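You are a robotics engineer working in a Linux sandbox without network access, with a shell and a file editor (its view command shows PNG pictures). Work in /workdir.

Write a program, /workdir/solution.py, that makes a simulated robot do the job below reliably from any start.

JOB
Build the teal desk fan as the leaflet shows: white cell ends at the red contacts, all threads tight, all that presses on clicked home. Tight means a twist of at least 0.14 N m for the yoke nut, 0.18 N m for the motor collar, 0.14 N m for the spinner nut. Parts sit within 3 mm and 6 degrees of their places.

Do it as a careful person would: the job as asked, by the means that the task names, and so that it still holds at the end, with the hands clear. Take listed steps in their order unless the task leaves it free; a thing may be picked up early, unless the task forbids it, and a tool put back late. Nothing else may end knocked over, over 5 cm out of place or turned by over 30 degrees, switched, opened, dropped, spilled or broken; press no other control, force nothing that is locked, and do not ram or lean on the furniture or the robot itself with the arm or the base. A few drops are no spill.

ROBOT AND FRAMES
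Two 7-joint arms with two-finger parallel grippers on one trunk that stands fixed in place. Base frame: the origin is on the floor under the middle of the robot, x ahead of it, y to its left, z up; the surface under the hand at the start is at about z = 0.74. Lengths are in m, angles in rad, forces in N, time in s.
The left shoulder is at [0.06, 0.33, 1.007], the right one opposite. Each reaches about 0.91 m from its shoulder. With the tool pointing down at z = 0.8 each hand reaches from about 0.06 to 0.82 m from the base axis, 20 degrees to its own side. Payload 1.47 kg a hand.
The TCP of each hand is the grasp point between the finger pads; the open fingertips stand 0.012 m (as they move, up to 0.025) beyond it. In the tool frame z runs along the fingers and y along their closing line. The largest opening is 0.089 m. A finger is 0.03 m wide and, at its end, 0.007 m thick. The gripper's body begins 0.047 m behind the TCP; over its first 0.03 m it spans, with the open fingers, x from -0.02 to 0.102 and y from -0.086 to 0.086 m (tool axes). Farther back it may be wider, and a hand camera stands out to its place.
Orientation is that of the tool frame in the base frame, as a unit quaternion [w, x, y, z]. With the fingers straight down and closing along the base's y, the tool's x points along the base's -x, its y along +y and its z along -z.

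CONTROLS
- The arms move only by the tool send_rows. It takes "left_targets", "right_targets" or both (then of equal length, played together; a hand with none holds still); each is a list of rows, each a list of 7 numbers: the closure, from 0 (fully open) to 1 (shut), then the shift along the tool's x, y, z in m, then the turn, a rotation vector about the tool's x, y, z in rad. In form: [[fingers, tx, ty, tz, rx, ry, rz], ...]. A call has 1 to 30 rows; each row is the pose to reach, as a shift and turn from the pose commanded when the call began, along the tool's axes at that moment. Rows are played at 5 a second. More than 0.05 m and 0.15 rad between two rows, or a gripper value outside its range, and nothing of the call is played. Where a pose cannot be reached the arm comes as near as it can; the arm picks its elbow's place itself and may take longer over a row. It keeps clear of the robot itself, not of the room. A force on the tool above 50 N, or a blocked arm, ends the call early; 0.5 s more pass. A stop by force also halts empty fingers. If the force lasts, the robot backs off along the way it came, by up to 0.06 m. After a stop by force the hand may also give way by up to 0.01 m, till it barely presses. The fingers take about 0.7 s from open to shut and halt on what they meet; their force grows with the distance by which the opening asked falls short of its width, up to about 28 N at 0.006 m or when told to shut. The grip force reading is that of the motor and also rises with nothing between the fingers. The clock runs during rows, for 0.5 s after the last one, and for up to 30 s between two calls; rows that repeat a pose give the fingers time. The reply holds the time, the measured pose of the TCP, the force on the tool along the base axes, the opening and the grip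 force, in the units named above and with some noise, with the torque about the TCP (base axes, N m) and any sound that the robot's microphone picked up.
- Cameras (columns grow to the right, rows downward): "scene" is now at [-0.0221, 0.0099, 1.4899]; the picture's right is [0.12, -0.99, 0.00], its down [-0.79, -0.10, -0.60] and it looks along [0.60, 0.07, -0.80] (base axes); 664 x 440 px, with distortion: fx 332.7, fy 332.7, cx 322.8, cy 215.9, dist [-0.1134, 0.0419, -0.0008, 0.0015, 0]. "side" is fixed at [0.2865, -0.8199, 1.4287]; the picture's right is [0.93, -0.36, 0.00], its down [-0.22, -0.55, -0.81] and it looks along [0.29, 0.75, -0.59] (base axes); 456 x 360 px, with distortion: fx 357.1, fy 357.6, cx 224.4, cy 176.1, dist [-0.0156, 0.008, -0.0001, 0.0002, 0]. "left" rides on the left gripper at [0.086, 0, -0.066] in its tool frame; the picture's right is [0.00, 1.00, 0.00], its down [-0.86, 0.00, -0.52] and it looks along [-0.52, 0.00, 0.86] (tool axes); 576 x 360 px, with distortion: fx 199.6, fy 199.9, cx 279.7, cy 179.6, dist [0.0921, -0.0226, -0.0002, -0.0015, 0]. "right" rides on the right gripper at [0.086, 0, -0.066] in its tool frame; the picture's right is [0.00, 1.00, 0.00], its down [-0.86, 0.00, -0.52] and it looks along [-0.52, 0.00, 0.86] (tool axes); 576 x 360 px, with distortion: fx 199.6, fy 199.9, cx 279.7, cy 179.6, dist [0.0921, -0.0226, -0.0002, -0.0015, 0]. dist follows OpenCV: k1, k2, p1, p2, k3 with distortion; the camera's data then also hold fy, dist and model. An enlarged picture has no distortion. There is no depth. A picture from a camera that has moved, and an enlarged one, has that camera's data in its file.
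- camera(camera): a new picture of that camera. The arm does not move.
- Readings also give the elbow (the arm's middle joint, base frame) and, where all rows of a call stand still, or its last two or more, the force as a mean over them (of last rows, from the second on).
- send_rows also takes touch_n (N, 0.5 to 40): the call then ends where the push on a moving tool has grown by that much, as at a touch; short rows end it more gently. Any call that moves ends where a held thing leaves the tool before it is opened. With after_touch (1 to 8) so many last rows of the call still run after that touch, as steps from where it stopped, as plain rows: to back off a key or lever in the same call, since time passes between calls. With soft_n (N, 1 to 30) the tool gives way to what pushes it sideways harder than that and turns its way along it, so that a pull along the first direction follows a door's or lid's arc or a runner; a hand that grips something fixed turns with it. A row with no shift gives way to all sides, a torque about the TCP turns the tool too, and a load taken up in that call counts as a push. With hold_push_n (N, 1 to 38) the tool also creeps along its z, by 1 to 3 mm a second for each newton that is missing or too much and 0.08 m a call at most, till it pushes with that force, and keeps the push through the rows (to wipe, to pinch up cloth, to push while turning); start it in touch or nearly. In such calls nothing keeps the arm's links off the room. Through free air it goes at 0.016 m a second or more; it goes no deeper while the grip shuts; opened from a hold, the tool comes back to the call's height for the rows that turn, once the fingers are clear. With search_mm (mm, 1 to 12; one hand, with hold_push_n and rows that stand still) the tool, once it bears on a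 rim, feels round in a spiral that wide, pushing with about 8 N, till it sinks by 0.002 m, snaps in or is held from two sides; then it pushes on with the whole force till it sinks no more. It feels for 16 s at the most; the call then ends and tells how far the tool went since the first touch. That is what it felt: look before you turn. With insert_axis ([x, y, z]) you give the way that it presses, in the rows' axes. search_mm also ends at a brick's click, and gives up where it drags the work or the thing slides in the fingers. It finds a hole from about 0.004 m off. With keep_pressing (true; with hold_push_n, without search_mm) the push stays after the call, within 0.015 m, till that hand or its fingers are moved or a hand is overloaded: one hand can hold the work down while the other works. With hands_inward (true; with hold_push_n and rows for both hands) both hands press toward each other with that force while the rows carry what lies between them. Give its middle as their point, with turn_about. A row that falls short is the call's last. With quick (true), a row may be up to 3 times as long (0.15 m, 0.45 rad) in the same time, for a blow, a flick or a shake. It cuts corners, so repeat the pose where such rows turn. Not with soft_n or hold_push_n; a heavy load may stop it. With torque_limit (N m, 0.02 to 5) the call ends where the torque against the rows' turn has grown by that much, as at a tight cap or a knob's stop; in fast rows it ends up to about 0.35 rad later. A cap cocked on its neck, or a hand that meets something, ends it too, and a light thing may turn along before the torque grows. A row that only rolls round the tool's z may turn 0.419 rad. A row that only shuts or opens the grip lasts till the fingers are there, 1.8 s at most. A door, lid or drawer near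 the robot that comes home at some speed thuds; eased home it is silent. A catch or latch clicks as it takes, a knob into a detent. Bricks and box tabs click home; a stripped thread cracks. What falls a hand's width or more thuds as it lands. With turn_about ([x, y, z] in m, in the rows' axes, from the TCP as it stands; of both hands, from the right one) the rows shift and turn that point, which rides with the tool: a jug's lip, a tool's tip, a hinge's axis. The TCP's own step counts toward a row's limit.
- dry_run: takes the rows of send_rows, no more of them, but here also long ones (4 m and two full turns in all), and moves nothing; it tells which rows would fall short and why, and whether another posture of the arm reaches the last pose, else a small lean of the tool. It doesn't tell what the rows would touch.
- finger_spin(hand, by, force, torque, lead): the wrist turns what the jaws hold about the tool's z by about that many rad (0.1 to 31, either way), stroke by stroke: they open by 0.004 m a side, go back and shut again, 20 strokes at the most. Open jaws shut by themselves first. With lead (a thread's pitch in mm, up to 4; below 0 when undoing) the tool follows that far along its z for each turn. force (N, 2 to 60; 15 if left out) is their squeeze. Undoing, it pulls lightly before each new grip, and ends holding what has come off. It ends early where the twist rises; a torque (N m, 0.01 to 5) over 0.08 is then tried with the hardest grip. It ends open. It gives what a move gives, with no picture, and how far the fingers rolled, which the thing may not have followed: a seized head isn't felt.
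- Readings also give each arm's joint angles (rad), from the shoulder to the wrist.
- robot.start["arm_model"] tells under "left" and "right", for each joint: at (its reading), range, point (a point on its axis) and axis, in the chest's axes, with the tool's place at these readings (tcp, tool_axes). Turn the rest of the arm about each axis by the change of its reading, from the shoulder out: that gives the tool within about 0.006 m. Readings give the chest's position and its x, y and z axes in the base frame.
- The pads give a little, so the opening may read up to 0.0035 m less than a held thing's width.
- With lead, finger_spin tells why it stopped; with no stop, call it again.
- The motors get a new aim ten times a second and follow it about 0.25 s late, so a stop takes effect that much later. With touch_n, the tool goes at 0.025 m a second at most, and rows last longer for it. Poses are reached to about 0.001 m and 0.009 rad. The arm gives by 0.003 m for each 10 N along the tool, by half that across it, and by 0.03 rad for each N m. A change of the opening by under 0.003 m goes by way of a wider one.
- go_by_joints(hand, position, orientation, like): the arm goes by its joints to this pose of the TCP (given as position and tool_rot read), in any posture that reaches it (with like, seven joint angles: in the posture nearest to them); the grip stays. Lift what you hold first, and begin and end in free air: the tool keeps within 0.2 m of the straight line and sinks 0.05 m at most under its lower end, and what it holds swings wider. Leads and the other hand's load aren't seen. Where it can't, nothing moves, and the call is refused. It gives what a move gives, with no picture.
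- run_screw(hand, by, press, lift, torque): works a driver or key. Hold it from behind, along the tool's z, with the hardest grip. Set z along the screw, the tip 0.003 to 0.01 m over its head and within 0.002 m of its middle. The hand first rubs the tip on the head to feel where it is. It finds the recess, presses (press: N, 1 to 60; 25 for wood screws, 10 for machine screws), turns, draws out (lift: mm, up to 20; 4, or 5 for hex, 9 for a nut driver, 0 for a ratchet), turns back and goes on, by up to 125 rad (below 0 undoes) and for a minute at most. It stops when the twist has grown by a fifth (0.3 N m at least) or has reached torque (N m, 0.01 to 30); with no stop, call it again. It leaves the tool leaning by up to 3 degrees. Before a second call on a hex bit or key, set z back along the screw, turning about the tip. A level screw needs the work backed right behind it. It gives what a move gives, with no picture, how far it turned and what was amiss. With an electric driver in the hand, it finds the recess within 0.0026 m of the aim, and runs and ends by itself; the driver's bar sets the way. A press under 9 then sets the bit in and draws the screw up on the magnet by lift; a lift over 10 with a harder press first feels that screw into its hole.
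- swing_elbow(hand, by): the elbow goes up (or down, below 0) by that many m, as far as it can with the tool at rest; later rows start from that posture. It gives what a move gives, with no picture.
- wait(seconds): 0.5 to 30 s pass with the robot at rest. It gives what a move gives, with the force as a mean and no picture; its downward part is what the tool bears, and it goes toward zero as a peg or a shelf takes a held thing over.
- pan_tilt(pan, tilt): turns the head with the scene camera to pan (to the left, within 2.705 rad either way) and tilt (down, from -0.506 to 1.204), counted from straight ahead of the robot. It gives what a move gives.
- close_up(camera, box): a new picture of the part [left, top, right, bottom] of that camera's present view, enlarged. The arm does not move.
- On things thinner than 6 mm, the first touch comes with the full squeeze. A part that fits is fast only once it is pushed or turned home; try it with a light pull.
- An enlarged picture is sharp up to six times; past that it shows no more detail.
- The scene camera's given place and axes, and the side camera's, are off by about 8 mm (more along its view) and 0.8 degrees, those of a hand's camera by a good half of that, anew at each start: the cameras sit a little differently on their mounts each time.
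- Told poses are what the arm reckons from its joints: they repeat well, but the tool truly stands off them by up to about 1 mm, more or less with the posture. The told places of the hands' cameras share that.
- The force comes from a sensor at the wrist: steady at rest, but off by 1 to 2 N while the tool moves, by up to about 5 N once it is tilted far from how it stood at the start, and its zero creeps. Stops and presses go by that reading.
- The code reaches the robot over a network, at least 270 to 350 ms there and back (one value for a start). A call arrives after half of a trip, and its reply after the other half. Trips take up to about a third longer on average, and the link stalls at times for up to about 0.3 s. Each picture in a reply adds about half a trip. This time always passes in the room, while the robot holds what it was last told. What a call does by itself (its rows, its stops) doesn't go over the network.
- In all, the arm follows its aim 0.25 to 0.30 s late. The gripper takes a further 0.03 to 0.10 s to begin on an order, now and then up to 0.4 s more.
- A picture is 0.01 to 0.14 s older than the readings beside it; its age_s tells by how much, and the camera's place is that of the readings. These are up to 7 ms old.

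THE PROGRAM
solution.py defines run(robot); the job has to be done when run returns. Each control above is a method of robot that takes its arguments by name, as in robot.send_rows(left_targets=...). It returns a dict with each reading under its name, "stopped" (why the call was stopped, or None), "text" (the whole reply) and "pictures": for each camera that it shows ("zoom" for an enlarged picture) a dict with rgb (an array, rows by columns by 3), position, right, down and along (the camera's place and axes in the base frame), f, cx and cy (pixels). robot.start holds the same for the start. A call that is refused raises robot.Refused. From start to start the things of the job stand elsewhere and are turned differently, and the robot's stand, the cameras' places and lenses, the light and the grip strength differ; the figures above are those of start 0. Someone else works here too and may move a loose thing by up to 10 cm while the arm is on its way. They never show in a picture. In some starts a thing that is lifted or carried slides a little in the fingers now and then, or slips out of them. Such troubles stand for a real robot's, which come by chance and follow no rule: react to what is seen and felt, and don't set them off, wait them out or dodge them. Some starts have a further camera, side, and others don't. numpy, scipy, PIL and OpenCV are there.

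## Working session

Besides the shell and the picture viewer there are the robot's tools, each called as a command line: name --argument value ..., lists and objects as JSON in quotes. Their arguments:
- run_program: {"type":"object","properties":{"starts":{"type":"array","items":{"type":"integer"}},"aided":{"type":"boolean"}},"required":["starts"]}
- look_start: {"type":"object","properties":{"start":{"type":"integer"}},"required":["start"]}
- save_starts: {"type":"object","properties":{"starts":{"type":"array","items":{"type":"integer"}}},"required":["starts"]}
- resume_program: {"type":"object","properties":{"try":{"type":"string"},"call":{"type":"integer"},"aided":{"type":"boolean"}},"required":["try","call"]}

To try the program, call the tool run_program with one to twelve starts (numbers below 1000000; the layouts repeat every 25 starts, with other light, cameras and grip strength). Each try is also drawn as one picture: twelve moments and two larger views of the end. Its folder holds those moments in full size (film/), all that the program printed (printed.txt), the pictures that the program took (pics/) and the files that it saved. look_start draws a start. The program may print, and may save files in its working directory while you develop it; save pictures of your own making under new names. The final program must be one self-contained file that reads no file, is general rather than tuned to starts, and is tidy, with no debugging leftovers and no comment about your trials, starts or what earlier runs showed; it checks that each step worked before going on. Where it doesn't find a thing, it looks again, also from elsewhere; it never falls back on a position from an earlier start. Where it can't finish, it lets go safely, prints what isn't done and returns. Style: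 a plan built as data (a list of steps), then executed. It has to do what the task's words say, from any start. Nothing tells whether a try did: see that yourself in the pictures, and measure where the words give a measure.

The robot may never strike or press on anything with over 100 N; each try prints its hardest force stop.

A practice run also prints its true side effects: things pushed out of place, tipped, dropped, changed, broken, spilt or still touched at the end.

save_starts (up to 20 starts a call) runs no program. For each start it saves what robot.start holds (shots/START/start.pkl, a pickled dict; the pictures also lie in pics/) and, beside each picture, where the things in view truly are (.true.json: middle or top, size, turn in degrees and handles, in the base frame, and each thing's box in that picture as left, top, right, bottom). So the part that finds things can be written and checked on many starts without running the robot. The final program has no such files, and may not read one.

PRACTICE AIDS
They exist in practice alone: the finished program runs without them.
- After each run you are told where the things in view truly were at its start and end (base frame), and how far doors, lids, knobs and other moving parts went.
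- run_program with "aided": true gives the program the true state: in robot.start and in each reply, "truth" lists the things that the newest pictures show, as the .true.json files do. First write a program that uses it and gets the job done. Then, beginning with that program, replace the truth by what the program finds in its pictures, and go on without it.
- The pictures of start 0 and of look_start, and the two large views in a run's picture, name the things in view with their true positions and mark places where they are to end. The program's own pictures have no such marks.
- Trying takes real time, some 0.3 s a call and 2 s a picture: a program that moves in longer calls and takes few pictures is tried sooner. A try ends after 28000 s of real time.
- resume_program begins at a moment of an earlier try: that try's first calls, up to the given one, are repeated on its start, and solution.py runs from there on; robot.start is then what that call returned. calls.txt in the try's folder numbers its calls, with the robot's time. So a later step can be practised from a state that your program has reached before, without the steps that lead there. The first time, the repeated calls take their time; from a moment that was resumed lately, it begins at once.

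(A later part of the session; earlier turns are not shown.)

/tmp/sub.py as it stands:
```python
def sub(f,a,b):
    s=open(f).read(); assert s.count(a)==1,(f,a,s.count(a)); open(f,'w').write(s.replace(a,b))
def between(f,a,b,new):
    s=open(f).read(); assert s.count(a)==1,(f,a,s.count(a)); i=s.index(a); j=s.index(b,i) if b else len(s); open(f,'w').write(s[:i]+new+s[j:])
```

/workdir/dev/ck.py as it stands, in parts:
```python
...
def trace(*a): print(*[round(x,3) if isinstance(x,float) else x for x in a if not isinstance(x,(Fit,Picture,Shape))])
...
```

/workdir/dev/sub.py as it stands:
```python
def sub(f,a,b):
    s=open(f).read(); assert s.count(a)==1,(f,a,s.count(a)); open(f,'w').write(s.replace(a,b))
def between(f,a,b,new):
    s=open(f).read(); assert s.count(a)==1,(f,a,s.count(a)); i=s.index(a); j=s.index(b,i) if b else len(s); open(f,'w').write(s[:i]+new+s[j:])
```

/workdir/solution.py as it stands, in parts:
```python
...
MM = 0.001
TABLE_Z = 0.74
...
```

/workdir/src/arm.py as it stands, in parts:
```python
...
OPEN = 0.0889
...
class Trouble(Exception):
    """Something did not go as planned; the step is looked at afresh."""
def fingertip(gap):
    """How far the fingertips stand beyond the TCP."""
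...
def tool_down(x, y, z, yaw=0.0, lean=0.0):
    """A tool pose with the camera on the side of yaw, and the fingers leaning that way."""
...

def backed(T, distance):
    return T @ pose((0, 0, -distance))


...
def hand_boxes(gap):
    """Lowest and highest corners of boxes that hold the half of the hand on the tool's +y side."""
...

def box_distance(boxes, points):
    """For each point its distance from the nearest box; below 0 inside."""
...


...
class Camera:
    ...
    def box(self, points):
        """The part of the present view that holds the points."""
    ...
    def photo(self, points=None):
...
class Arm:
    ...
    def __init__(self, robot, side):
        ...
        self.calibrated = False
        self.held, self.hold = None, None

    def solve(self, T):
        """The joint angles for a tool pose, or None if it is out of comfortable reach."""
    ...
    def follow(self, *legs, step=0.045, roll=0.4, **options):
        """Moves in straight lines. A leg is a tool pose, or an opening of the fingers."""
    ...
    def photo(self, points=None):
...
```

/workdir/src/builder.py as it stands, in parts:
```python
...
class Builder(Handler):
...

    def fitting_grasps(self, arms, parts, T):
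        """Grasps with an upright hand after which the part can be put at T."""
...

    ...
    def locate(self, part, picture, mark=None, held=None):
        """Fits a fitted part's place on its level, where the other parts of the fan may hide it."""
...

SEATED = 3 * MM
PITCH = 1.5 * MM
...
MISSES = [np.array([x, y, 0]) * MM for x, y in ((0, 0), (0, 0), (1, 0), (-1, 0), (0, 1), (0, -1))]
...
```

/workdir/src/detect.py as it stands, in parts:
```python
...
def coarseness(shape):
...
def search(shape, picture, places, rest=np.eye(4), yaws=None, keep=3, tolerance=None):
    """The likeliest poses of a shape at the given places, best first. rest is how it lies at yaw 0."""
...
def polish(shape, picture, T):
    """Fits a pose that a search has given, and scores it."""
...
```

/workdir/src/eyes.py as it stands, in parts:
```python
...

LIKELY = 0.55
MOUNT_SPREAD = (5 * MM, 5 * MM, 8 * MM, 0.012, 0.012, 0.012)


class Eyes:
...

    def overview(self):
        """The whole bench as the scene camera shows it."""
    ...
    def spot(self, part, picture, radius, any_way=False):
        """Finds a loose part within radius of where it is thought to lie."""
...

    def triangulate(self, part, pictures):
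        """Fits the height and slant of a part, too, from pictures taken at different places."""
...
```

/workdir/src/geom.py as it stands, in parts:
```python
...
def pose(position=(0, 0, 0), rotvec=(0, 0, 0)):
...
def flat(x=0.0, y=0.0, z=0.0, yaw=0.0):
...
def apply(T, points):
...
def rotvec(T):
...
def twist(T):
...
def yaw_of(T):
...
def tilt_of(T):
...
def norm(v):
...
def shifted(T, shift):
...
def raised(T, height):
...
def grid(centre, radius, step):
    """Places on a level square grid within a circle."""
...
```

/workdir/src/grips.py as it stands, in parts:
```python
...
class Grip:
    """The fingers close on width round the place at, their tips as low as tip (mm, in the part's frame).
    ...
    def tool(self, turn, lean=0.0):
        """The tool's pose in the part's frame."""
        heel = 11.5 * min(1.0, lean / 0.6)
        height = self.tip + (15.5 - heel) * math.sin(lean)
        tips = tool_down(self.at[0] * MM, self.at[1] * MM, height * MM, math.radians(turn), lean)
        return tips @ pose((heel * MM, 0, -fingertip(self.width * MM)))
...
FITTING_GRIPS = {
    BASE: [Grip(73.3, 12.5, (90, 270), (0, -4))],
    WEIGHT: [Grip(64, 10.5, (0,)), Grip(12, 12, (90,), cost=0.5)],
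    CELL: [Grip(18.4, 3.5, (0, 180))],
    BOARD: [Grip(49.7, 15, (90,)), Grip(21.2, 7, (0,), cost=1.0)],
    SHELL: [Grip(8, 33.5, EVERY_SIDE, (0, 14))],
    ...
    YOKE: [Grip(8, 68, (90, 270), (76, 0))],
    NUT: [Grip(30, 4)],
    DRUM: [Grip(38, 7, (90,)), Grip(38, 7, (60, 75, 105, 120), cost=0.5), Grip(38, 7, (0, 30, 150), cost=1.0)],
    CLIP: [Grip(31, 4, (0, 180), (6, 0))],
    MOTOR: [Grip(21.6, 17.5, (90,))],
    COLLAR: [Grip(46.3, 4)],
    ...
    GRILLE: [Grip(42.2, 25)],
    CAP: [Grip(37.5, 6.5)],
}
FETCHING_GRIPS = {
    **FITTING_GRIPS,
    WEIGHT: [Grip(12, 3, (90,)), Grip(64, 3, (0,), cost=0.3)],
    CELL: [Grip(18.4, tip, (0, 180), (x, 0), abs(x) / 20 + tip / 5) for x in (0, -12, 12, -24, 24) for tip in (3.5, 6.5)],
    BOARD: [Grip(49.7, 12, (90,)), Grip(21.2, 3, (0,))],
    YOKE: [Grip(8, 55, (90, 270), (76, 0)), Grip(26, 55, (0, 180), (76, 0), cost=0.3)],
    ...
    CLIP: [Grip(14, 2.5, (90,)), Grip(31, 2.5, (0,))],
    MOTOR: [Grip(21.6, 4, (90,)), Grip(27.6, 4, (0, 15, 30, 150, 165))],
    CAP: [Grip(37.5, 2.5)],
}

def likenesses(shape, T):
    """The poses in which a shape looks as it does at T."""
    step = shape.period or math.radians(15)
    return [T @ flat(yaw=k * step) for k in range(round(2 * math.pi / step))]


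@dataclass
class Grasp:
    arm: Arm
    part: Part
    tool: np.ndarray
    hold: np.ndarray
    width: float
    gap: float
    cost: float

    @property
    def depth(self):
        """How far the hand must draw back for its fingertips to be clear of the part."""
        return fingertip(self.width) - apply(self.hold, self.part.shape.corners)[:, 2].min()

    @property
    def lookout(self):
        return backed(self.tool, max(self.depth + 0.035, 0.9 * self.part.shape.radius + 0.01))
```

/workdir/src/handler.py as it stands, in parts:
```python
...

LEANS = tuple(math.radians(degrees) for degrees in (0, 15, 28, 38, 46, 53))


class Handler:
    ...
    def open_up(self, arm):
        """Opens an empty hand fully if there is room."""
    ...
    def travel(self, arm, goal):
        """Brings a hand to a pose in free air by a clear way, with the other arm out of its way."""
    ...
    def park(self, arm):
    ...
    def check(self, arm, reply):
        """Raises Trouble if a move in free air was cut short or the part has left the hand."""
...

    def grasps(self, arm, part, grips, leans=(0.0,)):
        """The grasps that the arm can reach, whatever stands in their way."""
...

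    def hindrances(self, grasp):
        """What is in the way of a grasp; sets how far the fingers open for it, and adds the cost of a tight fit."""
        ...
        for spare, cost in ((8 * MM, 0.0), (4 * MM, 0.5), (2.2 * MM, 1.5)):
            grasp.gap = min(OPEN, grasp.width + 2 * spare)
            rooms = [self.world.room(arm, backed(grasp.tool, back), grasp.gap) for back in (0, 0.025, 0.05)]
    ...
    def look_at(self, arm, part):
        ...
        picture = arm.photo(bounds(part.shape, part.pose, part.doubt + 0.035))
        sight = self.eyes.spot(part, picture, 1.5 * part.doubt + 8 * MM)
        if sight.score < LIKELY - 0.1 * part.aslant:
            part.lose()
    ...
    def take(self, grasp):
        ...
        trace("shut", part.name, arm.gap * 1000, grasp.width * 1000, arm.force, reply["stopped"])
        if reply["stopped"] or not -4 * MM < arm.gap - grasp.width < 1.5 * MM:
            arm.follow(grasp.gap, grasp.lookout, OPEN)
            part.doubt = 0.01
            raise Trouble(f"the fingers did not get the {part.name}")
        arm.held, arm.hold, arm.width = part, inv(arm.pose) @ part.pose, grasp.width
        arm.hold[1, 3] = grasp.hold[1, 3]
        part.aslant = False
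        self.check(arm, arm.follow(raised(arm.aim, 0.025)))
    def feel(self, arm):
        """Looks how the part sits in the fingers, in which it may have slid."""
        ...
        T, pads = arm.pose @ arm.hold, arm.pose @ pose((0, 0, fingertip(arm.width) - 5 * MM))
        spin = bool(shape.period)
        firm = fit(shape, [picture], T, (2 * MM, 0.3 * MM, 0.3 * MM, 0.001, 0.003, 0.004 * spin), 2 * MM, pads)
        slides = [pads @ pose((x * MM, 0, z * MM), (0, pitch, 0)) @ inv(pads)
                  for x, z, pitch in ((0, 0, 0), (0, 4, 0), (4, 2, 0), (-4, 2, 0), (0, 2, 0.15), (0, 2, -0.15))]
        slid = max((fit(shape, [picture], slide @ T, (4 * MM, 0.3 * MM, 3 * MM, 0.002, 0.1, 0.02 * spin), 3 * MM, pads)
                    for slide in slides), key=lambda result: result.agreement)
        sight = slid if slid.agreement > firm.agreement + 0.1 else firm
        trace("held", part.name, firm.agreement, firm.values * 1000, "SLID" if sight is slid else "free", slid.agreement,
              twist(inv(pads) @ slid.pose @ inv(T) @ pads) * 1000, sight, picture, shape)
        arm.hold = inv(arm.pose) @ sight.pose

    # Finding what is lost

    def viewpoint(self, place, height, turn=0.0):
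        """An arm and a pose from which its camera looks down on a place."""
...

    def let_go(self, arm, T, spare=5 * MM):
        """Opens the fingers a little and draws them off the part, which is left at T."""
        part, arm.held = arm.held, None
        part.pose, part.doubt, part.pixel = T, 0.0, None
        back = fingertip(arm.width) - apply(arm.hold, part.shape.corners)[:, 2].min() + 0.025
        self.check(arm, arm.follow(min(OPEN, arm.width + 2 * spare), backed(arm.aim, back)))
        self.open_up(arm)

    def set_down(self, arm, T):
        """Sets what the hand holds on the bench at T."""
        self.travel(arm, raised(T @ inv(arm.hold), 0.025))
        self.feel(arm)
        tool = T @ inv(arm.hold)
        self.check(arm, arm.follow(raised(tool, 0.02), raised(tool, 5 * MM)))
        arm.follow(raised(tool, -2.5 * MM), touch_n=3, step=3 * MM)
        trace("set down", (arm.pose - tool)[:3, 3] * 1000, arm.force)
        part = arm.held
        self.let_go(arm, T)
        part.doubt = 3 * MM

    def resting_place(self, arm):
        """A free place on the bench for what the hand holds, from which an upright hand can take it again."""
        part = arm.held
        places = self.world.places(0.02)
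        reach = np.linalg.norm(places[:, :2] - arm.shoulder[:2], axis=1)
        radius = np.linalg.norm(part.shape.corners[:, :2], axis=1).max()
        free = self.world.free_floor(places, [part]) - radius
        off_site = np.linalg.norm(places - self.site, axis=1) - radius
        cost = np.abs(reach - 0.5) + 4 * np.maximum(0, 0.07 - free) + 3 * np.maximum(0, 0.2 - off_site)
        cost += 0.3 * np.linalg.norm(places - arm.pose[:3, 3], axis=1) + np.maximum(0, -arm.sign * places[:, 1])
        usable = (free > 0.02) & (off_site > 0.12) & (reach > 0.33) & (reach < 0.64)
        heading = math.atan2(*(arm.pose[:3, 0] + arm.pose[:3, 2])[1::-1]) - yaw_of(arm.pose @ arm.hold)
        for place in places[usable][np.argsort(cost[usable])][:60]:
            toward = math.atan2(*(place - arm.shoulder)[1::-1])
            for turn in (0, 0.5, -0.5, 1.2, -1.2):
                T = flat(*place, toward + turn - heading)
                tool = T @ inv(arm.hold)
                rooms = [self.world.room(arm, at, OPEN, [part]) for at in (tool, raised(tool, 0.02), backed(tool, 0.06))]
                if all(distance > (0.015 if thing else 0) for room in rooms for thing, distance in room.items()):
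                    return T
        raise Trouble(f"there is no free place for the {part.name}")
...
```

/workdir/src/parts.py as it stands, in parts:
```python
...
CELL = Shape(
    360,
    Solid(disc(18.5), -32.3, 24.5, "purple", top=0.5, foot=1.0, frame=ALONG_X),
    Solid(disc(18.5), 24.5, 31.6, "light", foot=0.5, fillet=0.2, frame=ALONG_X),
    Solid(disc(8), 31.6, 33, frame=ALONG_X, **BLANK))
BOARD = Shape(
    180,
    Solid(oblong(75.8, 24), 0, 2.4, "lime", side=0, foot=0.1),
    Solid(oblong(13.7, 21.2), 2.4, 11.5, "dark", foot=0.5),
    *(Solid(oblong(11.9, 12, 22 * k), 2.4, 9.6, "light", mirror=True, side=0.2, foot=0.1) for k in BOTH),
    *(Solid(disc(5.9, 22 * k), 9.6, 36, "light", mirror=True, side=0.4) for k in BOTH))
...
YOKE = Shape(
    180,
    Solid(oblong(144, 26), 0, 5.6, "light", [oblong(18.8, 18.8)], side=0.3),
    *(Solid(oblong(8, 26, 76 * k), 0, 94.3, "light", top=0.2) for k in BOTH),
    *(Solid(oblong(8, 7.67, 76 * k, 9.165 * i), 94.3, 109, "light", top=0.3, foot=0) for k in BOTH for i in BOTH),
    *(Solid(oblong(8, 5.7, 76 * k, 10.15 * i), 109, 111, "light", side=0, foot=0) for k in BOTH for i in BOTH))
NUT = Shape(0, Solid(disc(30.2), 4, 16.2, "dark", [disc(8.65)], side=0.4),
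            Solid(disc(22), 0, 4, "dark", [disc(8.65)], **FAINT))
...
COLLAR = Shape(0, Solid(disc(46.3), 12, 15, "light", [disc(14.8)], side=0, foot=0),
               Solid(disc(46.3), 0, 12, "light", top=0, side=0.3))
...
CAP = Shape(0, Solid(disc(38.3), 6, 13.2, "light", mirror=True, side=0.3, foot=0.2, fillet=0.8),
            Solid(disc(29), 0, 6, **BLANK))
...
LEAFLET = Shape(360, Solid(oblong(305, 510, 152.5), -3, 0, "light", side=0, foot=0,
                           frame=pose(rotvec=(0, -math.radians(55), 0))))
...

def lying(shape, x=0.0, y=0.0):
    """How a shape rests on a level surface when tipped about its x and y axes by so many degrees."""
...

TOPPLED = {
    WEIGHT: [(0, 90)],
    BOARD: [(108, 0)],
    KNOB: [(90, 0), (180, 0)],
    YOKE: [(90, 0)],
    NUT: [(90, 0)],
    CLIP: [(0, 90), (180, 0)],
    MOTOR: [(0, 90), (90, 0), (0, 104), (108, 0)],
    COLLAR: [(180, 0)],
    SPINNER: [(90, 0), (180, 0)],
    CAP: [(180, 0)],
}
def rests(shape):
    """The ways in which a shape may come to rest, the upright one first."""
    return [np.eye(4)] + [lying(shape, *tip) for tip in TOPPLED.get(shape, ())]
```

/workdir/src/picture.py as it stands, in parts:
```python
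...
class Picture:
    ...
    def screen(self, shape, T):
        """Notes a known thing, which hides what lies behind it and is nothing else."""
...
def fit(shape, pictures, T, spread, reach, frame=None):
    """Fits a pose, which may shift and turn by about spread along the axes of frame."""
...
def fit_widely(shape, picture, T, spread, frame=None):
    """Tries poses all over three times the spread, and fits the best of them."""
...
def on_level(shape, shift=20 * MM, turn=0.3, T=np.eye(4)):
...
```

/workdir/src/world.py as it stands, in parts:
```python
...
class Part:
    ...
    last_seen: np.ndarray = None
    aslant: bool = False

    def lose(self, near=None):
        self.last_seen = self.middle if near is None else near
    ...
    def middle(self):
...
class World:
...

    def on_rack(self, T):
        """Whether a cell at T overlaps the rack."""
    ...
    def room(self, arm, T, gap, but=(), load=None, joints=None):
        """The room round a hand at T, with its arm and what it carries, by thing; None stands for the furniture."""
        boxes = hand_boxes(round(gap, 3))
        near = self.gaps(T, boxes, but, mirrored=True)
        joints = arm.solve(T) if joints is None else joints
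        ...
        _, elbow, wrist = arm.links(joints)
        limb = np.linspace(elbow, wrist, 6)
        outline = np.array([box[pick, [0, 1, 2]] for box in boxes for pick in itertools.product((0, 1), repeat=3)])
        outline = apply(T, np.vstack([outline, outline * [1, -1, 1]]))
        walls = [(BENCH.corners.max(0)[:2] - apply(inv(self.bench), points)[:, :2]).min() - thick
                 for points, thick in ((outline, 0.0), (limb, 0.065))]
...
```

```bash
cd /workdir/src; PYTHONPATH=../dev python - <<'EOF'
from sub import *
# ---- grips
sub('grips.py','''        heel = 11.5 * min(1.0, lean / 0.6)
        height = self.tip + (15.5 - heel) * math.sin(lean)
''','''        heel = 11.5 * np.clip(lean / 0.6, -1, 1)
        height = self.tip + (15.5 - abs(heel)) * abs(math.sin(lean))
''')
sub('grips.py','Grip(21.6, 17.5, (90,))','Grip(22, 17.5, (90,))')
sub('grips.py','[Grip(21.6, 4, (90,)), Grip(27.6, 4,','[Grip(22, 4, (90,)), Grip(28, 4,')
sub('grips.py','CAP: [Grip(37.5, 6.5)]','CAP: [Grip(38, 6.5)]')
sub('grips.py','CAP: [Grip(37.5, 2.5)]','CAP: [Grip(38, 2.5)]')
sub('grips.py','NUT: [Grip(30, 4)]','NUT: [Grip(30, 5)]')
between('grips.py','def likenesses(',None,'''def likenesses(shape, T):
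    """The poses in which a shape looks as it does at T."""
    step = shape.period or math.radians(15)
    return [T @ flat(yaw=k * step) for k in range(round(2 * math.pi / step))]


def toppled(T):
    return tilt_of(T) > 0.6


@dataclass
class Grasp:
    """hold is the part's pose in the tool's frame. The fingers may meet it up to slack sooner than at width."""
    arm: Arm
    part: Part
    tool: np.ndarray
    width: float
    cost: float
    slack: float = 0.0
    like: np.ndarray = None
    gap: float = OPEN

    def __post_init__(self):
        self.hold = inv(self.tool) @ (self.part.pose if self.like is None else self.like)

    @property
    def depth(self):
        """How far the hand must draw back for its fingertips to be clear of the part."""
        return fingertip(self.width) - apply(self.hold, self.part.shape.corners)[:, 2].min()

    @property
    def lookout(self):
        return backed(self.tool, max(self.depth + 0.035, 0.9 * self.part.shape.radius + 0.01))


def named_grasps(arm, part, grips, leans=(0.0,), skews=(0,)):
    """The grasps that grips stand for; skews (degrees) turn the hand out of true with the part."""
    for T, grip, lean, skew in itertools.product(likenesses(part.shape, part.pose), grips, leans, skews):
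        for turn in grip.turns:
            yield Grasp(arm, part, T @ grip.tool(turn + skew, lean), grip.width * MM,
                        grip.cost + 2 * lean + abs(skew) / 10, abs(skew) * 0.7 * MM * bool(part.shape.period), T)


def toppled_grasps(arm, part, leans):
    """Grasps whose closing line is the axis about which the part has fallen over."""
    top, shape = part.pose[:3, 2], part.shape
    floor = apply(part.pose, shape.corners)[:, 2].min()
    if top[2] > -0.8:
        headings = [math.atan2(top[1], top[0]) + k * math.pi for k in (0, 1)]
    else:
        headings = yaw_of(part.pose) + np.arange(0, 2 * math.pi, shape.period or math.radians(15))
    for solid, heading, lean in itertools.product(shape.solids[HANDLES.get(shape, slice(1))], headings, leans):
        corners = apply(inv(flat(yaw=heading)) @ part.pose, solid.corners)
        x, y, z = (corners.min(0) + corners.max(0)) / 2
        grip = Grip(np.ptp(corners[:, 1]) / MM, max(2.5, (z - floor) / MM - 12))
        yield Grasp(arm, part, flat(yaw=heading) @ flat(x, y, floor) @ grip.tool(0, lean), grip.width * MM, abs(lean))
''')
sub('grips.py','''    CAP: [Grip(38, 2.5)],
}
''','''    CAP: [Grip(38, 2.5)],
}

HANDLES = {YOKE: slice(1, 3), BOARD: slice(2), COLLAR: slice(1, 2)}

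''')
# ---- arm
sub('arm.py','''def backed(T, distance):''','''def heading_of(T):
    """The side on which a tool's camera is."""
    return math.atan2(T[0, 1], -T[1, 1])


def lean_of(T):
    return math.atan2(T[2, 0], -T[2, 2])


def backed(T, distance):''')
sub('arm.py','''def box_distance(''','''def hand_corners(T, gap):
    corners = np.array([box[pick, [0, 1, 2]] for box in hand_boxes(round(gap, 3))
                        for pick in itertools.product((0, 1), repeat=3)])
    return apply(T, np.vstack([corners, corners * [1, -1, 1]]))


def box_distance(''')
sub('arm.py','self.held, self.hold = None, None','self.held, self.hold, self.width = None, None, 0.0')
sub('world.py','''        boxes = hand_boxes(round(gap, 3))
        near = self.gaps(T, boxes, but, mirrored=True)''','''        near = self.gaps(T, hand_boxes(round(gap, 3)), but, mirrored=True)''')
sub('world.py','''        limb = np.linspace(elbow, wrist, 6)
        outline = np.array([box[pick, [0, 1, 2]] for box in boxes for pick in itertools.product((0, 1), repeat=3)])
        outline = apply(T, np.vstack([outline, outline * [1, -1, 1]]))
''','''        limb, outline = np.linspace(elbow, wrist, 6), hand_corners(T, gap)
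''')
sub('world.py','''    def on_rack(''','''    def move_fan(self, part, T):
        """Notes that the fan stands so that this part of it is at T."""
        change = T @ inv(part.pose)
        for other in self.fan():
            other.pose = change @ other.pose

    def on_rack(''')
# ---- eyes
sub('eyes.py','''    def overview(self):''','''    def check_leaflet(self):
        """Measures the leaflet's place anew, with what has been learnt about the scene camera."""
        leaflet = self.world.leaflet
        picture = self.scene.photo(bounds(LEAFLET, leaflet.pose, 0.03))
        sight = fit(LEAFLET, [picture], leaflet.pose, on_level(LEAFLET), 0.015)
        trace("leaflet", "", sight.agreement, sight.values * 1000, sight, picture, LEAFLET)
        leaflet.pose, leaflet.doubt = sight.pose, 3 * MM

    def overview(self):''')
sub('eyes.py','''    def triangulate(''','''    def locate(self, part, picture, mark=None):
        """Fits a fitted part's place on its level, where the other parts of the fan may hide it."""
        view, mark = copy.copy(picture), mark or part.shape
        view.screens, view.taken = list(picture.screens), picture.taken.copy()
        for other in self.world.fan():
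            if other is not part:
                view.screen(other.shape, other.pose)
        sight = fit_widely(mark, view, part.pose, on_level(mark, 2 * MM, 0.025))
        if sight.agreement < AGREED:
            wider = fit_widely(mark, view, part.pose, on_level(mark, 4 * MM, 0.07))
            sight = max(sight, fit_widely(mark, view, wider.pose, on_level(mark, MM, 0.01)), key=lambda one: one.agreement)
        trace("locate", part.name, sight.agreement, sight.share, twist(inv(part.pose) @ sight.pose) * 1000, sight, view, mark)
        return sight

    def find_fan(self):
        """Finds the fan with the scene camera."""
        shell = self.world.parts["shell"]
        part = shell if shell.fitted else self.world.parts["base"]
        picture, centre = self.overview(), np.r_[part.middle[:2], TABLE_Z]
        for other in self.world.loose():
            picture.screen(other.shape, other.pose)
        places = grid(centre, 0.12, 1.5 * coarseness(part.shape))
        poses = search(part.shape, picture, places, shifted(part.pose, -centre), np.linspace(-0.6, 0.6, 9), 4)
        sight = max((polish(part.shape, picture, T) for T in poses), key=lambda result: result.score)
        trace("fan", part.name, sight.score, twist(inv(part.pose) @ sight.pose) * 1000, sight, picture, part.shape)
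        if sight.score > 0.4:
            self.world.move_fan(part, sight.pose)

    def triangulate(''')
sub('eyes.py','LIKELY = 0.55\n','LIKELY = 0.55\nAGREED = 0.5\n')
# ---- handler
sub('handler.py','''LEANS = tuple(math.radians(degrees) for degrees in (0, 15, 28, 38, 46, 53))
''','''LEANS = np.radians((0, 15, 28, 38, 46, 53))
SKEWS = (-45, -38, -30, -22, -15, -7, 7, 15, 22, 30, 38, 45)
RIGHTING_LEANS = np.radians((-33, 57))
''')
between('handler.py','    def grasps(self, arm, part','    def hindrances(','''    def reachable(self, parts, grasps):
        """Those of grasps(arm, part) that an arm can reach, whatever stands in their way."""
        for arm, part in itertools.product(self.arms, parts):
            for grasp in grasps(arm, part) if arm.sign * part.middle[1] > -0.14 and arm.calibrated else ():
                joints = arm.solve(grasp.tool)
                lookout = None if joints is None else arm.solve(grasp.lookout)
                if lookout is not None and abs(joints[6] - lookout[6]) < 1 and grasp.width + grasp.slack < OPEN:
                    grasp.cost += 0.1 * joints[6] ** 2 + 0.3 * abs(joints[4]) + 2 * norm(grasp.tool[:2, 3] - arm.shoulder[:2])
                    yield grasp

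''')
sub('handler.py','grasp.gap = min(OPEN, grasp.width + 2 * spare)','grasp.gap = min(OPEN, grasp.width + grasp.slack + 2 * spare)')
sub('handler.py','''not -4 * MM < arm.gap - grasp.width < 1.5 * MM:''','''not -4 * MM < arm.gap - grasp.width < grasp.slack + 1.5 * MM:''')
sub('handler.py','''        arm.held, arm.hold, arm.width = part, inv(arm.pose) @ part.pose, grasp.width
        arm.hold[1, 3] = grasp.hold[1, 3]
''','''        arm.held, arm.hold, arm.width = part, inv(arm.pose) @ grasp.tool @ grasp.hold, grasp.width
        arm.hold[1, 3] = grasp.hold[1, 3]
''')
between('handler.py','        spin = bool(shape.period)','    # Finding what is lost','''        spin = bool(shape.period)
        firm = fit(shape, [picture], T, (2 * MM, 0.3 * MM, 0.3 * MM, 0.001, 0.003, 0.004 * spin), 2 * MM, pads)
        slid = firm
        for sink in (0, 4 * MM):
            start = shifted(T, pads[:3, 2] * sink)
            other = fit_widely(shape, picture, start, (2 * MM, 0.3 * MM, 1.5 * MM, 0.002, 0.08, 0.01 * spin), pads)
            slid = max(slid, other, key=lambda result: result.agreement)
        sight = slid if slid.agreement > firm.agreement + 0.1 else firm
        trace("held", part.name, firm.agreement, firm.values * 1000, "SLID" if sight is not firm else "free", slid.agreement,
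              twist(inv(pads) @ slid.pose @ inv(T) @ pads) * 1000, sight, picture, shape)
        if sight.agreement > AGREED:
            arm.hold = inv(arm.pose) @ sight.pose

''')
between('handler.py','    def let_go(self',None,'''    def let_go(self, arm, T, spare=5 * MM):
        """Opens the fingers a little and draws them off the part, which is left at T."""
        part, arm.held = arm.held, None
        part.pose, part.doubt, part.pixel = T, 0.0, None
        back = fingertip(arm.width) - apply(arm.hold, part.shape.corners)[:, 2].min() + 0.025
        self.check(arm, arm.follow(min(OPEN, max(arm.width, arm.gap) + 2 * spare), backed(arm.aim, back)))
        self.open_up(arm)

    @staticmethod
    def releasing(arm, T):
        """The tool pose that puts the held part at T, or as near above it as the hand can come."""
        tool = T @ inv(arm.hold)
        lowest = min(hand_corners(tool, gap)[:, 2].min() for gap in (arm.width, min(OPEN, arm.width + 0.01)))
        return raised(tool, max(0.0, TABLE_Z + MM - lowest))

    def set_down(self, arm, T):
        """Sets what the hand holds on the bench at T."""
        self.travel(arm, raised(self.releasing(arm, T), 0.025))
        self.feel(arm)
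        tool = self.releasing(arm, T)
        self.check(arm, arm.follow(raised(tool, 0.02), raised(tool, 5 * MM)))
        arm.follow(raised(tool, -2.5 * MM), touch_n=3, step=3 * MM)
        trace("set down", (arm.pose - tool)[:3, 3] * 1000, arm.force)
        part = arm.held
        self.let_go(arm, T)
        part.doubt = 3 * MM

    def resting_place(self, arm, rest=None):
        """A free place on the bench for what the hand holds, lying like rest, from which a hand can take it again."""
        part = arm.held
        if rest is None:
            rest = arm.pose @ arm.hold
            rest = rest if toppled(rest) and part.shape is not CELL else np.eye(4)
        rest = grounded(part.shape, rest)
        places = self.world.places(0.02)
        reach = np.linalg.norm(places[:, :2] - arm.shoulder[:2], axis=1)
        radius = np.linalg.norm(apply(rest, part.shape.corners)[:, :2], axis=1).max()
        free = self.world.free_floor(places, [part]) - radius
        off_site = np.linalg.norm(places - self.site, axis=1) - radius
        cost = np.abs(reach - 0.5) + 4 * np.maximum(0, 0.07 - free) + 3 * np.maximum(0, 0.2 - off_site)
        cost += 0.3 * np.linalg.norm(places - arm.pose[:3, 3], axis=1) + np.maximum(0, -arm.sign * places[:, 1])
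        usable = (free > 0.02) & (off_site > 0.12) & (reach > 0.33) & (reach < 0.68)
        heading = heading_of(rest @ inv(arm.hold))
        for place in places[usable][np.argsort(cost[usable])][:200:2]:
            toward = math.atan2(*(place - arm.shoulder)[1::-1])
            for turn in (0, 0.5, -0.5, 1.2, -1.2):
                T = flat(*place, toward + turn - heading) @ rest
                tool = self.releasing(arm, T)
                rooms = (self.world.room(arm, at, OPEN, [part]) for at in (tool, raised(tool, 0.02), backed(tool, 0.06)))
                if all(distance > (0.015 if thing else 0) for room in rooms for thing, distance in room.items()):
                    return T
        raise Trouble(f"there is no free place for the {part.name}")

    def stand_up(self, part):
        """Turns a toppled part back by a quarter turn, if a hand can get at it for that."""
        def grasps(arm, part):
            for grasp in toppled_grasps(arm, part, RIGHTING_LEANS):
                if not toppled(part.pose) or grasp.tool[:3, 2] @ part.pose[:3, 2] < 0 or part.pose[2, 2] < -0.8:
                    yield grasp

        arm = self.pick(lambda: self.reachable([part], grasps))
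        if arm:
            lean = max(RIGHTING_LEANS, key=lambda lean: abs(lean - lean_of(arm.pose)))
            rest = tool_down(0, 0, 0, 0, lean) @ arm.hold
            self.set_down(arm, self.resting_place(arm, rest if toppled(rest) else np.eye(4)))
            part.doubt = 0.01
        return arm

    def fetch(self, part, depth=0):
        """Brings a part that is too far off or hemmed in to a free place, after whatever is in the way."""
        def options(skews=(0,)):
            if toppled(part.pose):
                return self.reachable([part], functools.partial(toppled_grasps, leans=LEANS))
            grips = FETCHING_GRIPS[part.shape]
            return self.reachable([part], functools.partial(named_grasps, grips=grips, leans=LEANS, skews=skews))

        arm = self.pick(options)
        if not arm:
            self.eyes.check_leaflet()
            options = functools.partial(options, (0, *SKEWS) if part.shape.period else (0, -7, 7))
            arm = self.pick(options)
        if arm:
            return self.set_down(arm, self.resting_place(arm))
        loose = set(self.world.loose()) - {part}
        blocking = [things for things in map(self.hindrances, sorted(options(), key=lambda grasp: grasp.cost)) if things <= loose]
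        if not blocking or depth > 1:
            raise Trouble(f"the {part.name} cannot be reached")
        for other in min(blocking, key=len):
            self.fetch(other, depth + 1)
''')
sub('handler.py','''                if not toppled(part.pose) or grasp.tool[:3, 2] @ part.pose[:3, 2] < 0 or part.pose[2, 2] < -0.8:''','''                if grasp.tool[:3, 2] @ part.pose[:3, 2] < 0 or part.pose[2, 2] < -0.8:''')
sub('handler.py','''        sight = self.eyes.spot(part, picture, 1.5 * part.doubt + 8 * MM)
        if sight.score''','''        sight = self.eyes.spot(part, picture, 1.5 * part.doubt + 8 * MM, any_way=part.unsure)
        part.unsure = False
        if sight.score''')
sub('handler.py','''            part.doubt = 0.01
        return arm''','''            part.doubt, part.unsure = 0.01, True
        return arm''')
sub('world.py','''    aslant: bool = False
''','''    aslant: bool = False
    unsure: bool = False
''')
between('parts.py','def lying(shape','TOPPLED = {','''def grounded(shape, T):
    """How a shape that is turned like T rests over the origin of a level surface."""
    return shifted(T, -np.r_[apply(T, shape.middle)[:2], apply(T, shape.corners)[:, 2].min()])


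''')
sub('parts.py','''[lying(shape, *tip) for tip in TOPPLED.get(shape, ())]''','''[grounded(shape, pose(rotvec=np.radians([*tip, 0]))) for tip in TOPPLED.get(shape, ())]''')
sub('parts.py','''    NUT: [(90, 0)],''','''    NUT: [(90, 0), (180, 0)],''')
sub('parts.py','''    COLLAR: [(180, 0)],''','''    COLLAR: [(90, 0), (180, 0)],''')
sub('parts.py','''    CAP: [(180, 0)],''','''    CAP: [(90, 0), (180, 0)],''')
EOF
python - <<'EOF'
import sys; sys.path.insert(0,'/workdir/dev')
from ck import *
T=tool_down(0,0,0,0.7,0.5); print(heading_of(T),lean_of(T))
EOF
```

```text
0.7 0.5
```

```bash
cd /workdir/src; PYTHONPATH=../dev python - <<'EOF'
from sub import *
sub('grips.py','''    tool: np.ndarray
    width: float
    cost: float
    slack: float = 0.0
    like: np.ndarray = None
    gap: float = OPEN

    def __post_init__(self):
        self.hold = inv(self.tool) @ (self.part.pose if self.like is None else self.like)
''','''    tool: np.ndarray
    hold: np.ndarray
    width: float
    cost: float
    slack: float = 0.0
    gap: float = OPEN
    near: bool = False
''')
between('grips.py','def named_grasps(','def toppled_grasps(','''def named_grasps(arm, part, grips, leans=(0.0,), skews=(0,)):
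    """The grasps that grips stand for. With a skew (degrees) the closing fingers turn the part into line."""
    for grip, lean, skew in itertools.product(grips, leans, skews):
        slack = 0.7 * MM * abs(skew) if part.shape.period else 0.0
        for turn in grip.turns:
            tool, hold = grip.tool(turn + skew, lean), inv(grip.tool(turn, lean))
            for T in likenesses(part.shape, part.pose):
                yield Grasp(arm, part, T @ tool, hold, grip.width * MM, grip.cost + 2 * lean + abs(skew) / 10, slack)


''')
sub('grips.py','''        yield Grasp(arm, part, flat(yaw=heading) @ flat(x, y, floor) @ grip.tool(0, lean), grip.width * MM, abs(lean))''','''        tool = flat(yaw=heading) @ flat(x, y, floor) @ grip.tool(0, lean)
        yield Grasp(arm, part, tool, inv(tool) @ part.pose, grip.width * MM, abs(lean))''')
s=open('builder.py').read()
i=s.index('    def fitting_grasps('); j=s.index('SEATED = 3')
new='''    def fitting_grasps(self, parts, step, T):
        """Grasps with an upright hand after which the part can be put at T."""
        costs = {}
        upright = [part for part in parts if not toppled(part.pose)]
        for grasp in self.reachable(upright, functools.partial(named_grasps, grips=FITTING_GRIPS[step.shape])):
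            arm, key = grasp.arm, (grasp.arm, grasp.hold.tobytes())
            if key not in costs:
                costs[key] = [cost for cost, _ in self.placings(arm, step, grasp.hold, grasp.width, T)]
            if costs[key]:
                grasp.cost += costs[key][0] + 0.5 * (norm(arm.pose[:3, 3] - arm.rest[:3, 3]) < 0.02)
                yield grasp

    def bring(self, step, T):
        """Picks up the step's part so that it can be put at T, after fetching it or standing it up if need be."""
        for _ in range(7):
            parts = [part for part in self.world.loose() if part.shape is step.shape]
            arm = self.pick(lambda: self.fitting_grasps(parts, step, T))
            if arm:
                return arm
            part = min(parts, key=lambda part: toppled(part.pose) + min(norm(part.middle - arm.shoulder) for arm in self.arms))
            if not (toppled(part.pose) and self.stand_up(part)):
                self.fetch(part)
        raise Trouble(f"the {step.title} cannot be taken up")

    # Putting a part in

    def sight_up(self, arm, step):
        """Looks at the part in the hand and at its place; gives the part's pose at that place."""
        part, host = arm.held, self.world.parts[step.host]
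        for _ in range(2):
            placings = self.placings(arm, step, arm.hold, arm.width, host.pose @ step.place)
            if not placings:
                raise Trouble(f"the {part.name} is not held so that it can be put in")
            like = placings[0][1]
            place = inv(host.pose) @ like
            self.travel(arm, like @ inv(arm.hold) @ pose((-step.view[0], 0, -step.entry - step.view[1])))
            self.feel(arm)
            picture = arm.photo(bounds(host.shape, host.pose, 10 * MM))
            picture.screen(part.shape, arm.pose @ arm.hold)
            sight = self.eyes.locate(host, picture)
            if sight.agreement > AGREED - 0.1:
                self.world.move_fan(host, sight.pose)
                return host.pose @ place
            self.set_down(arm, self.resting_place(arm))
            self.park(arm)
            self.eyes.find_fan()
            raise Trouble(f"the {host.name} is not where it was")

    def press(self, arm, goal, force, click=False):
        """Presses down little by little, up to a force or a click; gives the height above the goal."""
        for _ in range(60):
            height = (arm.pose - goal)[2, 3]
            if arm.push > force or height < -SEATED or click and arm.clicked and height < SEATED:
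                break
            self.check(arm, arm.follow(raised(arm.aim, -0.7 * MM - 0.1 * MM * max(0, arm.push))))
            trace("press", (arm.aim - goal)[2, 3] * 1000, (arm.pose - goal)[:3, 3] * 1000, arm.force, arm.sounds)
        return height

    def holds_fast(self, arm):
        """Tries with a light pull whether the part has caught."""
        here = arm.eased
        arm.follow(raised(here, 2.5 * MM), raised(here, 2.5 * MM), raised(here, 2.5 * MM))
        fast = arm.push < -2.2
        trace("pull", arm.push, (arm.pose - here)[2, 3] * 1000, arm.sounds)
        arm.follow(here)
        return fast

    def offers(self, step):
        """Lowers the step's part onto its place, and each further time lifts it and aims anew."""
        arm = self.bring(step, self.world.parts[step.host].pose @ step.place)
        for miss in MISSES:
            T = self.sight_up(arm, step) @ flat(yaw=step.stroke / 2)
            goal = shifted(T @ inv(arm.hold), miss)
            above = raised(goal, step.entry + 0.6 * step.view[1])
            self.check(arm, arm.follow(above, raised(goal, step.entry + 4 * MM)))
            arm.tare()
            heights = [step.start + k * MM for k in (5.7, 4.2, 3.2, 2.2)]
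            reply = arm.follow(*(raised(goal, h) for h in heights if h < step.entry + 4 * MM), touch_n=3, step=2 * MM)
            trace("lower", (arm.pose - goal)[:3, 3] * 1000, arm.force, arm.sounds, reply["stopped"])
            if arm.gap < arm.width - 4.5 * MM:
                self.check(arm, reply)
            yield arm, T, goal
            trace("NOT HOME", (arm.pose - goal)[2, 3] * 1000, arm.sounds)
            self.check(arm, arm.follow(raised(arm.aim, (above - arm.aim)[2, 3])))
        raise Trouble(f"the {arm.held.name} does not go home")

    def finish(self, arm, step, T):
        """Lets go of the part at T and looks that it has stayed there."""
        part = arm.held
        arm.follow(arm.eased)
        part.fitted = True
        self.done[step] = part
        self.let_go(arm, T, step.spare)
        sight = self.eyes.locate(part, arm.photo(bounds(part.shape, T, 15 * MM)))
        trace("after", part.name, twist(inv(self.world.parts[step.host].pose) @ sight.pose) * 1000, arm.sounds)
        if sight.agreement > AGREED and norm((sight.pose - T)[:3, 3]) < 5 * MM:
            part.pose = sight.pose
        elif sight.agreement < 0.3:
            del self.done[step]
            part.lose()
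            raise Trouble(f"the {part.name} has not stayed in its place")

    def put_in(self, step):
        """Lays a part into its place, and presses it until it clicks if it is one that does."""
        for arm, T, goal in self.offers(step):
            height = self.press(arm, goal, step.force, step.click)
            trace("height", height * 1000)
            if (arm.clicked or self.holds_fast(arm)) if step.click else abs(height) < SEATED:
                return self.finish(arm, step, T)

    # Threads

    def strokes(self, arm, T, angle, quick):
        """Turns the part on its thread, taking a new grip after each stroke; after quick strokes it turns slowly.

        Gives the number of each stroke that has run freely; ends with a fresh grip where the twist rises.
        """
        grip = tool_down(*T[:2, 3], arm.pose[2, 3], heading_of(arm.aim))
        for count in itertools.count(1):
            height, axis = arm.pose[2, 3], pose(np.r_[T[:2, 3], 0])
            turns = [angle] if count > 1 else np.linspace(0, angle, 23)[1:]
            legs = [axis @ flat(yaw=-turn) @ inv(axis) @ arm.aim for turn in turns]
            reply = arm.follow(*legs, roll=0.4 if count <= quick else 0.1, torque_limit=0.09)
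            grip = raised(grip, arm.pose[2, 3] - height)
            trace("stroke", count, (arm.pose @ arm.hold - T)[2, 3] * 1000, (arm.pose - grip)[:3, 3] * 1000, rotvec(inv(grip) @ arm.pose)[2], arm.force, arm.torque, arm.gap * 1000, arm.sounds, reply["stopped"])
            back = grip @ flat(yaw=yaw_of(inv(grip) @ arm.aim))
            arm.follow(arm.eased, arm.width + 8 * MM, back, grip, 0.0, raised(grip, -1.2 * MM))
            if arm.gap < arm.width - 4.5 * MM:
                self.check(arm, reply)
            if reply["stopped"]:
                return
            yield count

    def tighten(self, arm, step):
        """Turns on in small steps until the twist is safely over what is asked; tells whether it is."""
        start, wanted = arm.aim, step.torque + 0.08
        while arm.twist < wanted and yaw_of(inv(start) @ arm.aim) < step.stroke:
            turn = float(np.clip((wanted - arm.twist) / 2.5, 0.035, 0.1))
            self.check(arm, arm.follow(raised(arm.aim, -0.8 * MM * (arm.push < 6)) @ flat(yaw=turn)))
            trace("tighten", yaw_of(inv(start) @ arm.pose), arm.push, arm.twist, arm.gap * 1000, arm.sounds)
        return arm.twist > step.torque + 0.03

    def screw_on(self, step):
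        """Sets a nut on its thread, runs it down and tightens it."""
        needed = step.turns * 2 * math.pi / step.stroke
        for arm, T, goal in self.offers(step):
            height = self.press(arm, goal, 3)
            trace("height", height * 1000)
            if height > step.start + SEATED:
                continue
            count = 0
            while count < 1.5 * needed + 4:
                free = itertools.islice(self.strokes(arm, T, step.stroke, needed - count - 0.4), int(needed / 2) + 6 + int(needed) * (count == 0))
                count += 1 + sum(1 for _ in free)
                if self.tighten(arm, step):
                    return self.finish(arm, step, T)
'''
open('/tmp/new_builder.txt','w').write(new)
EOF
```

```text
(no output)
```

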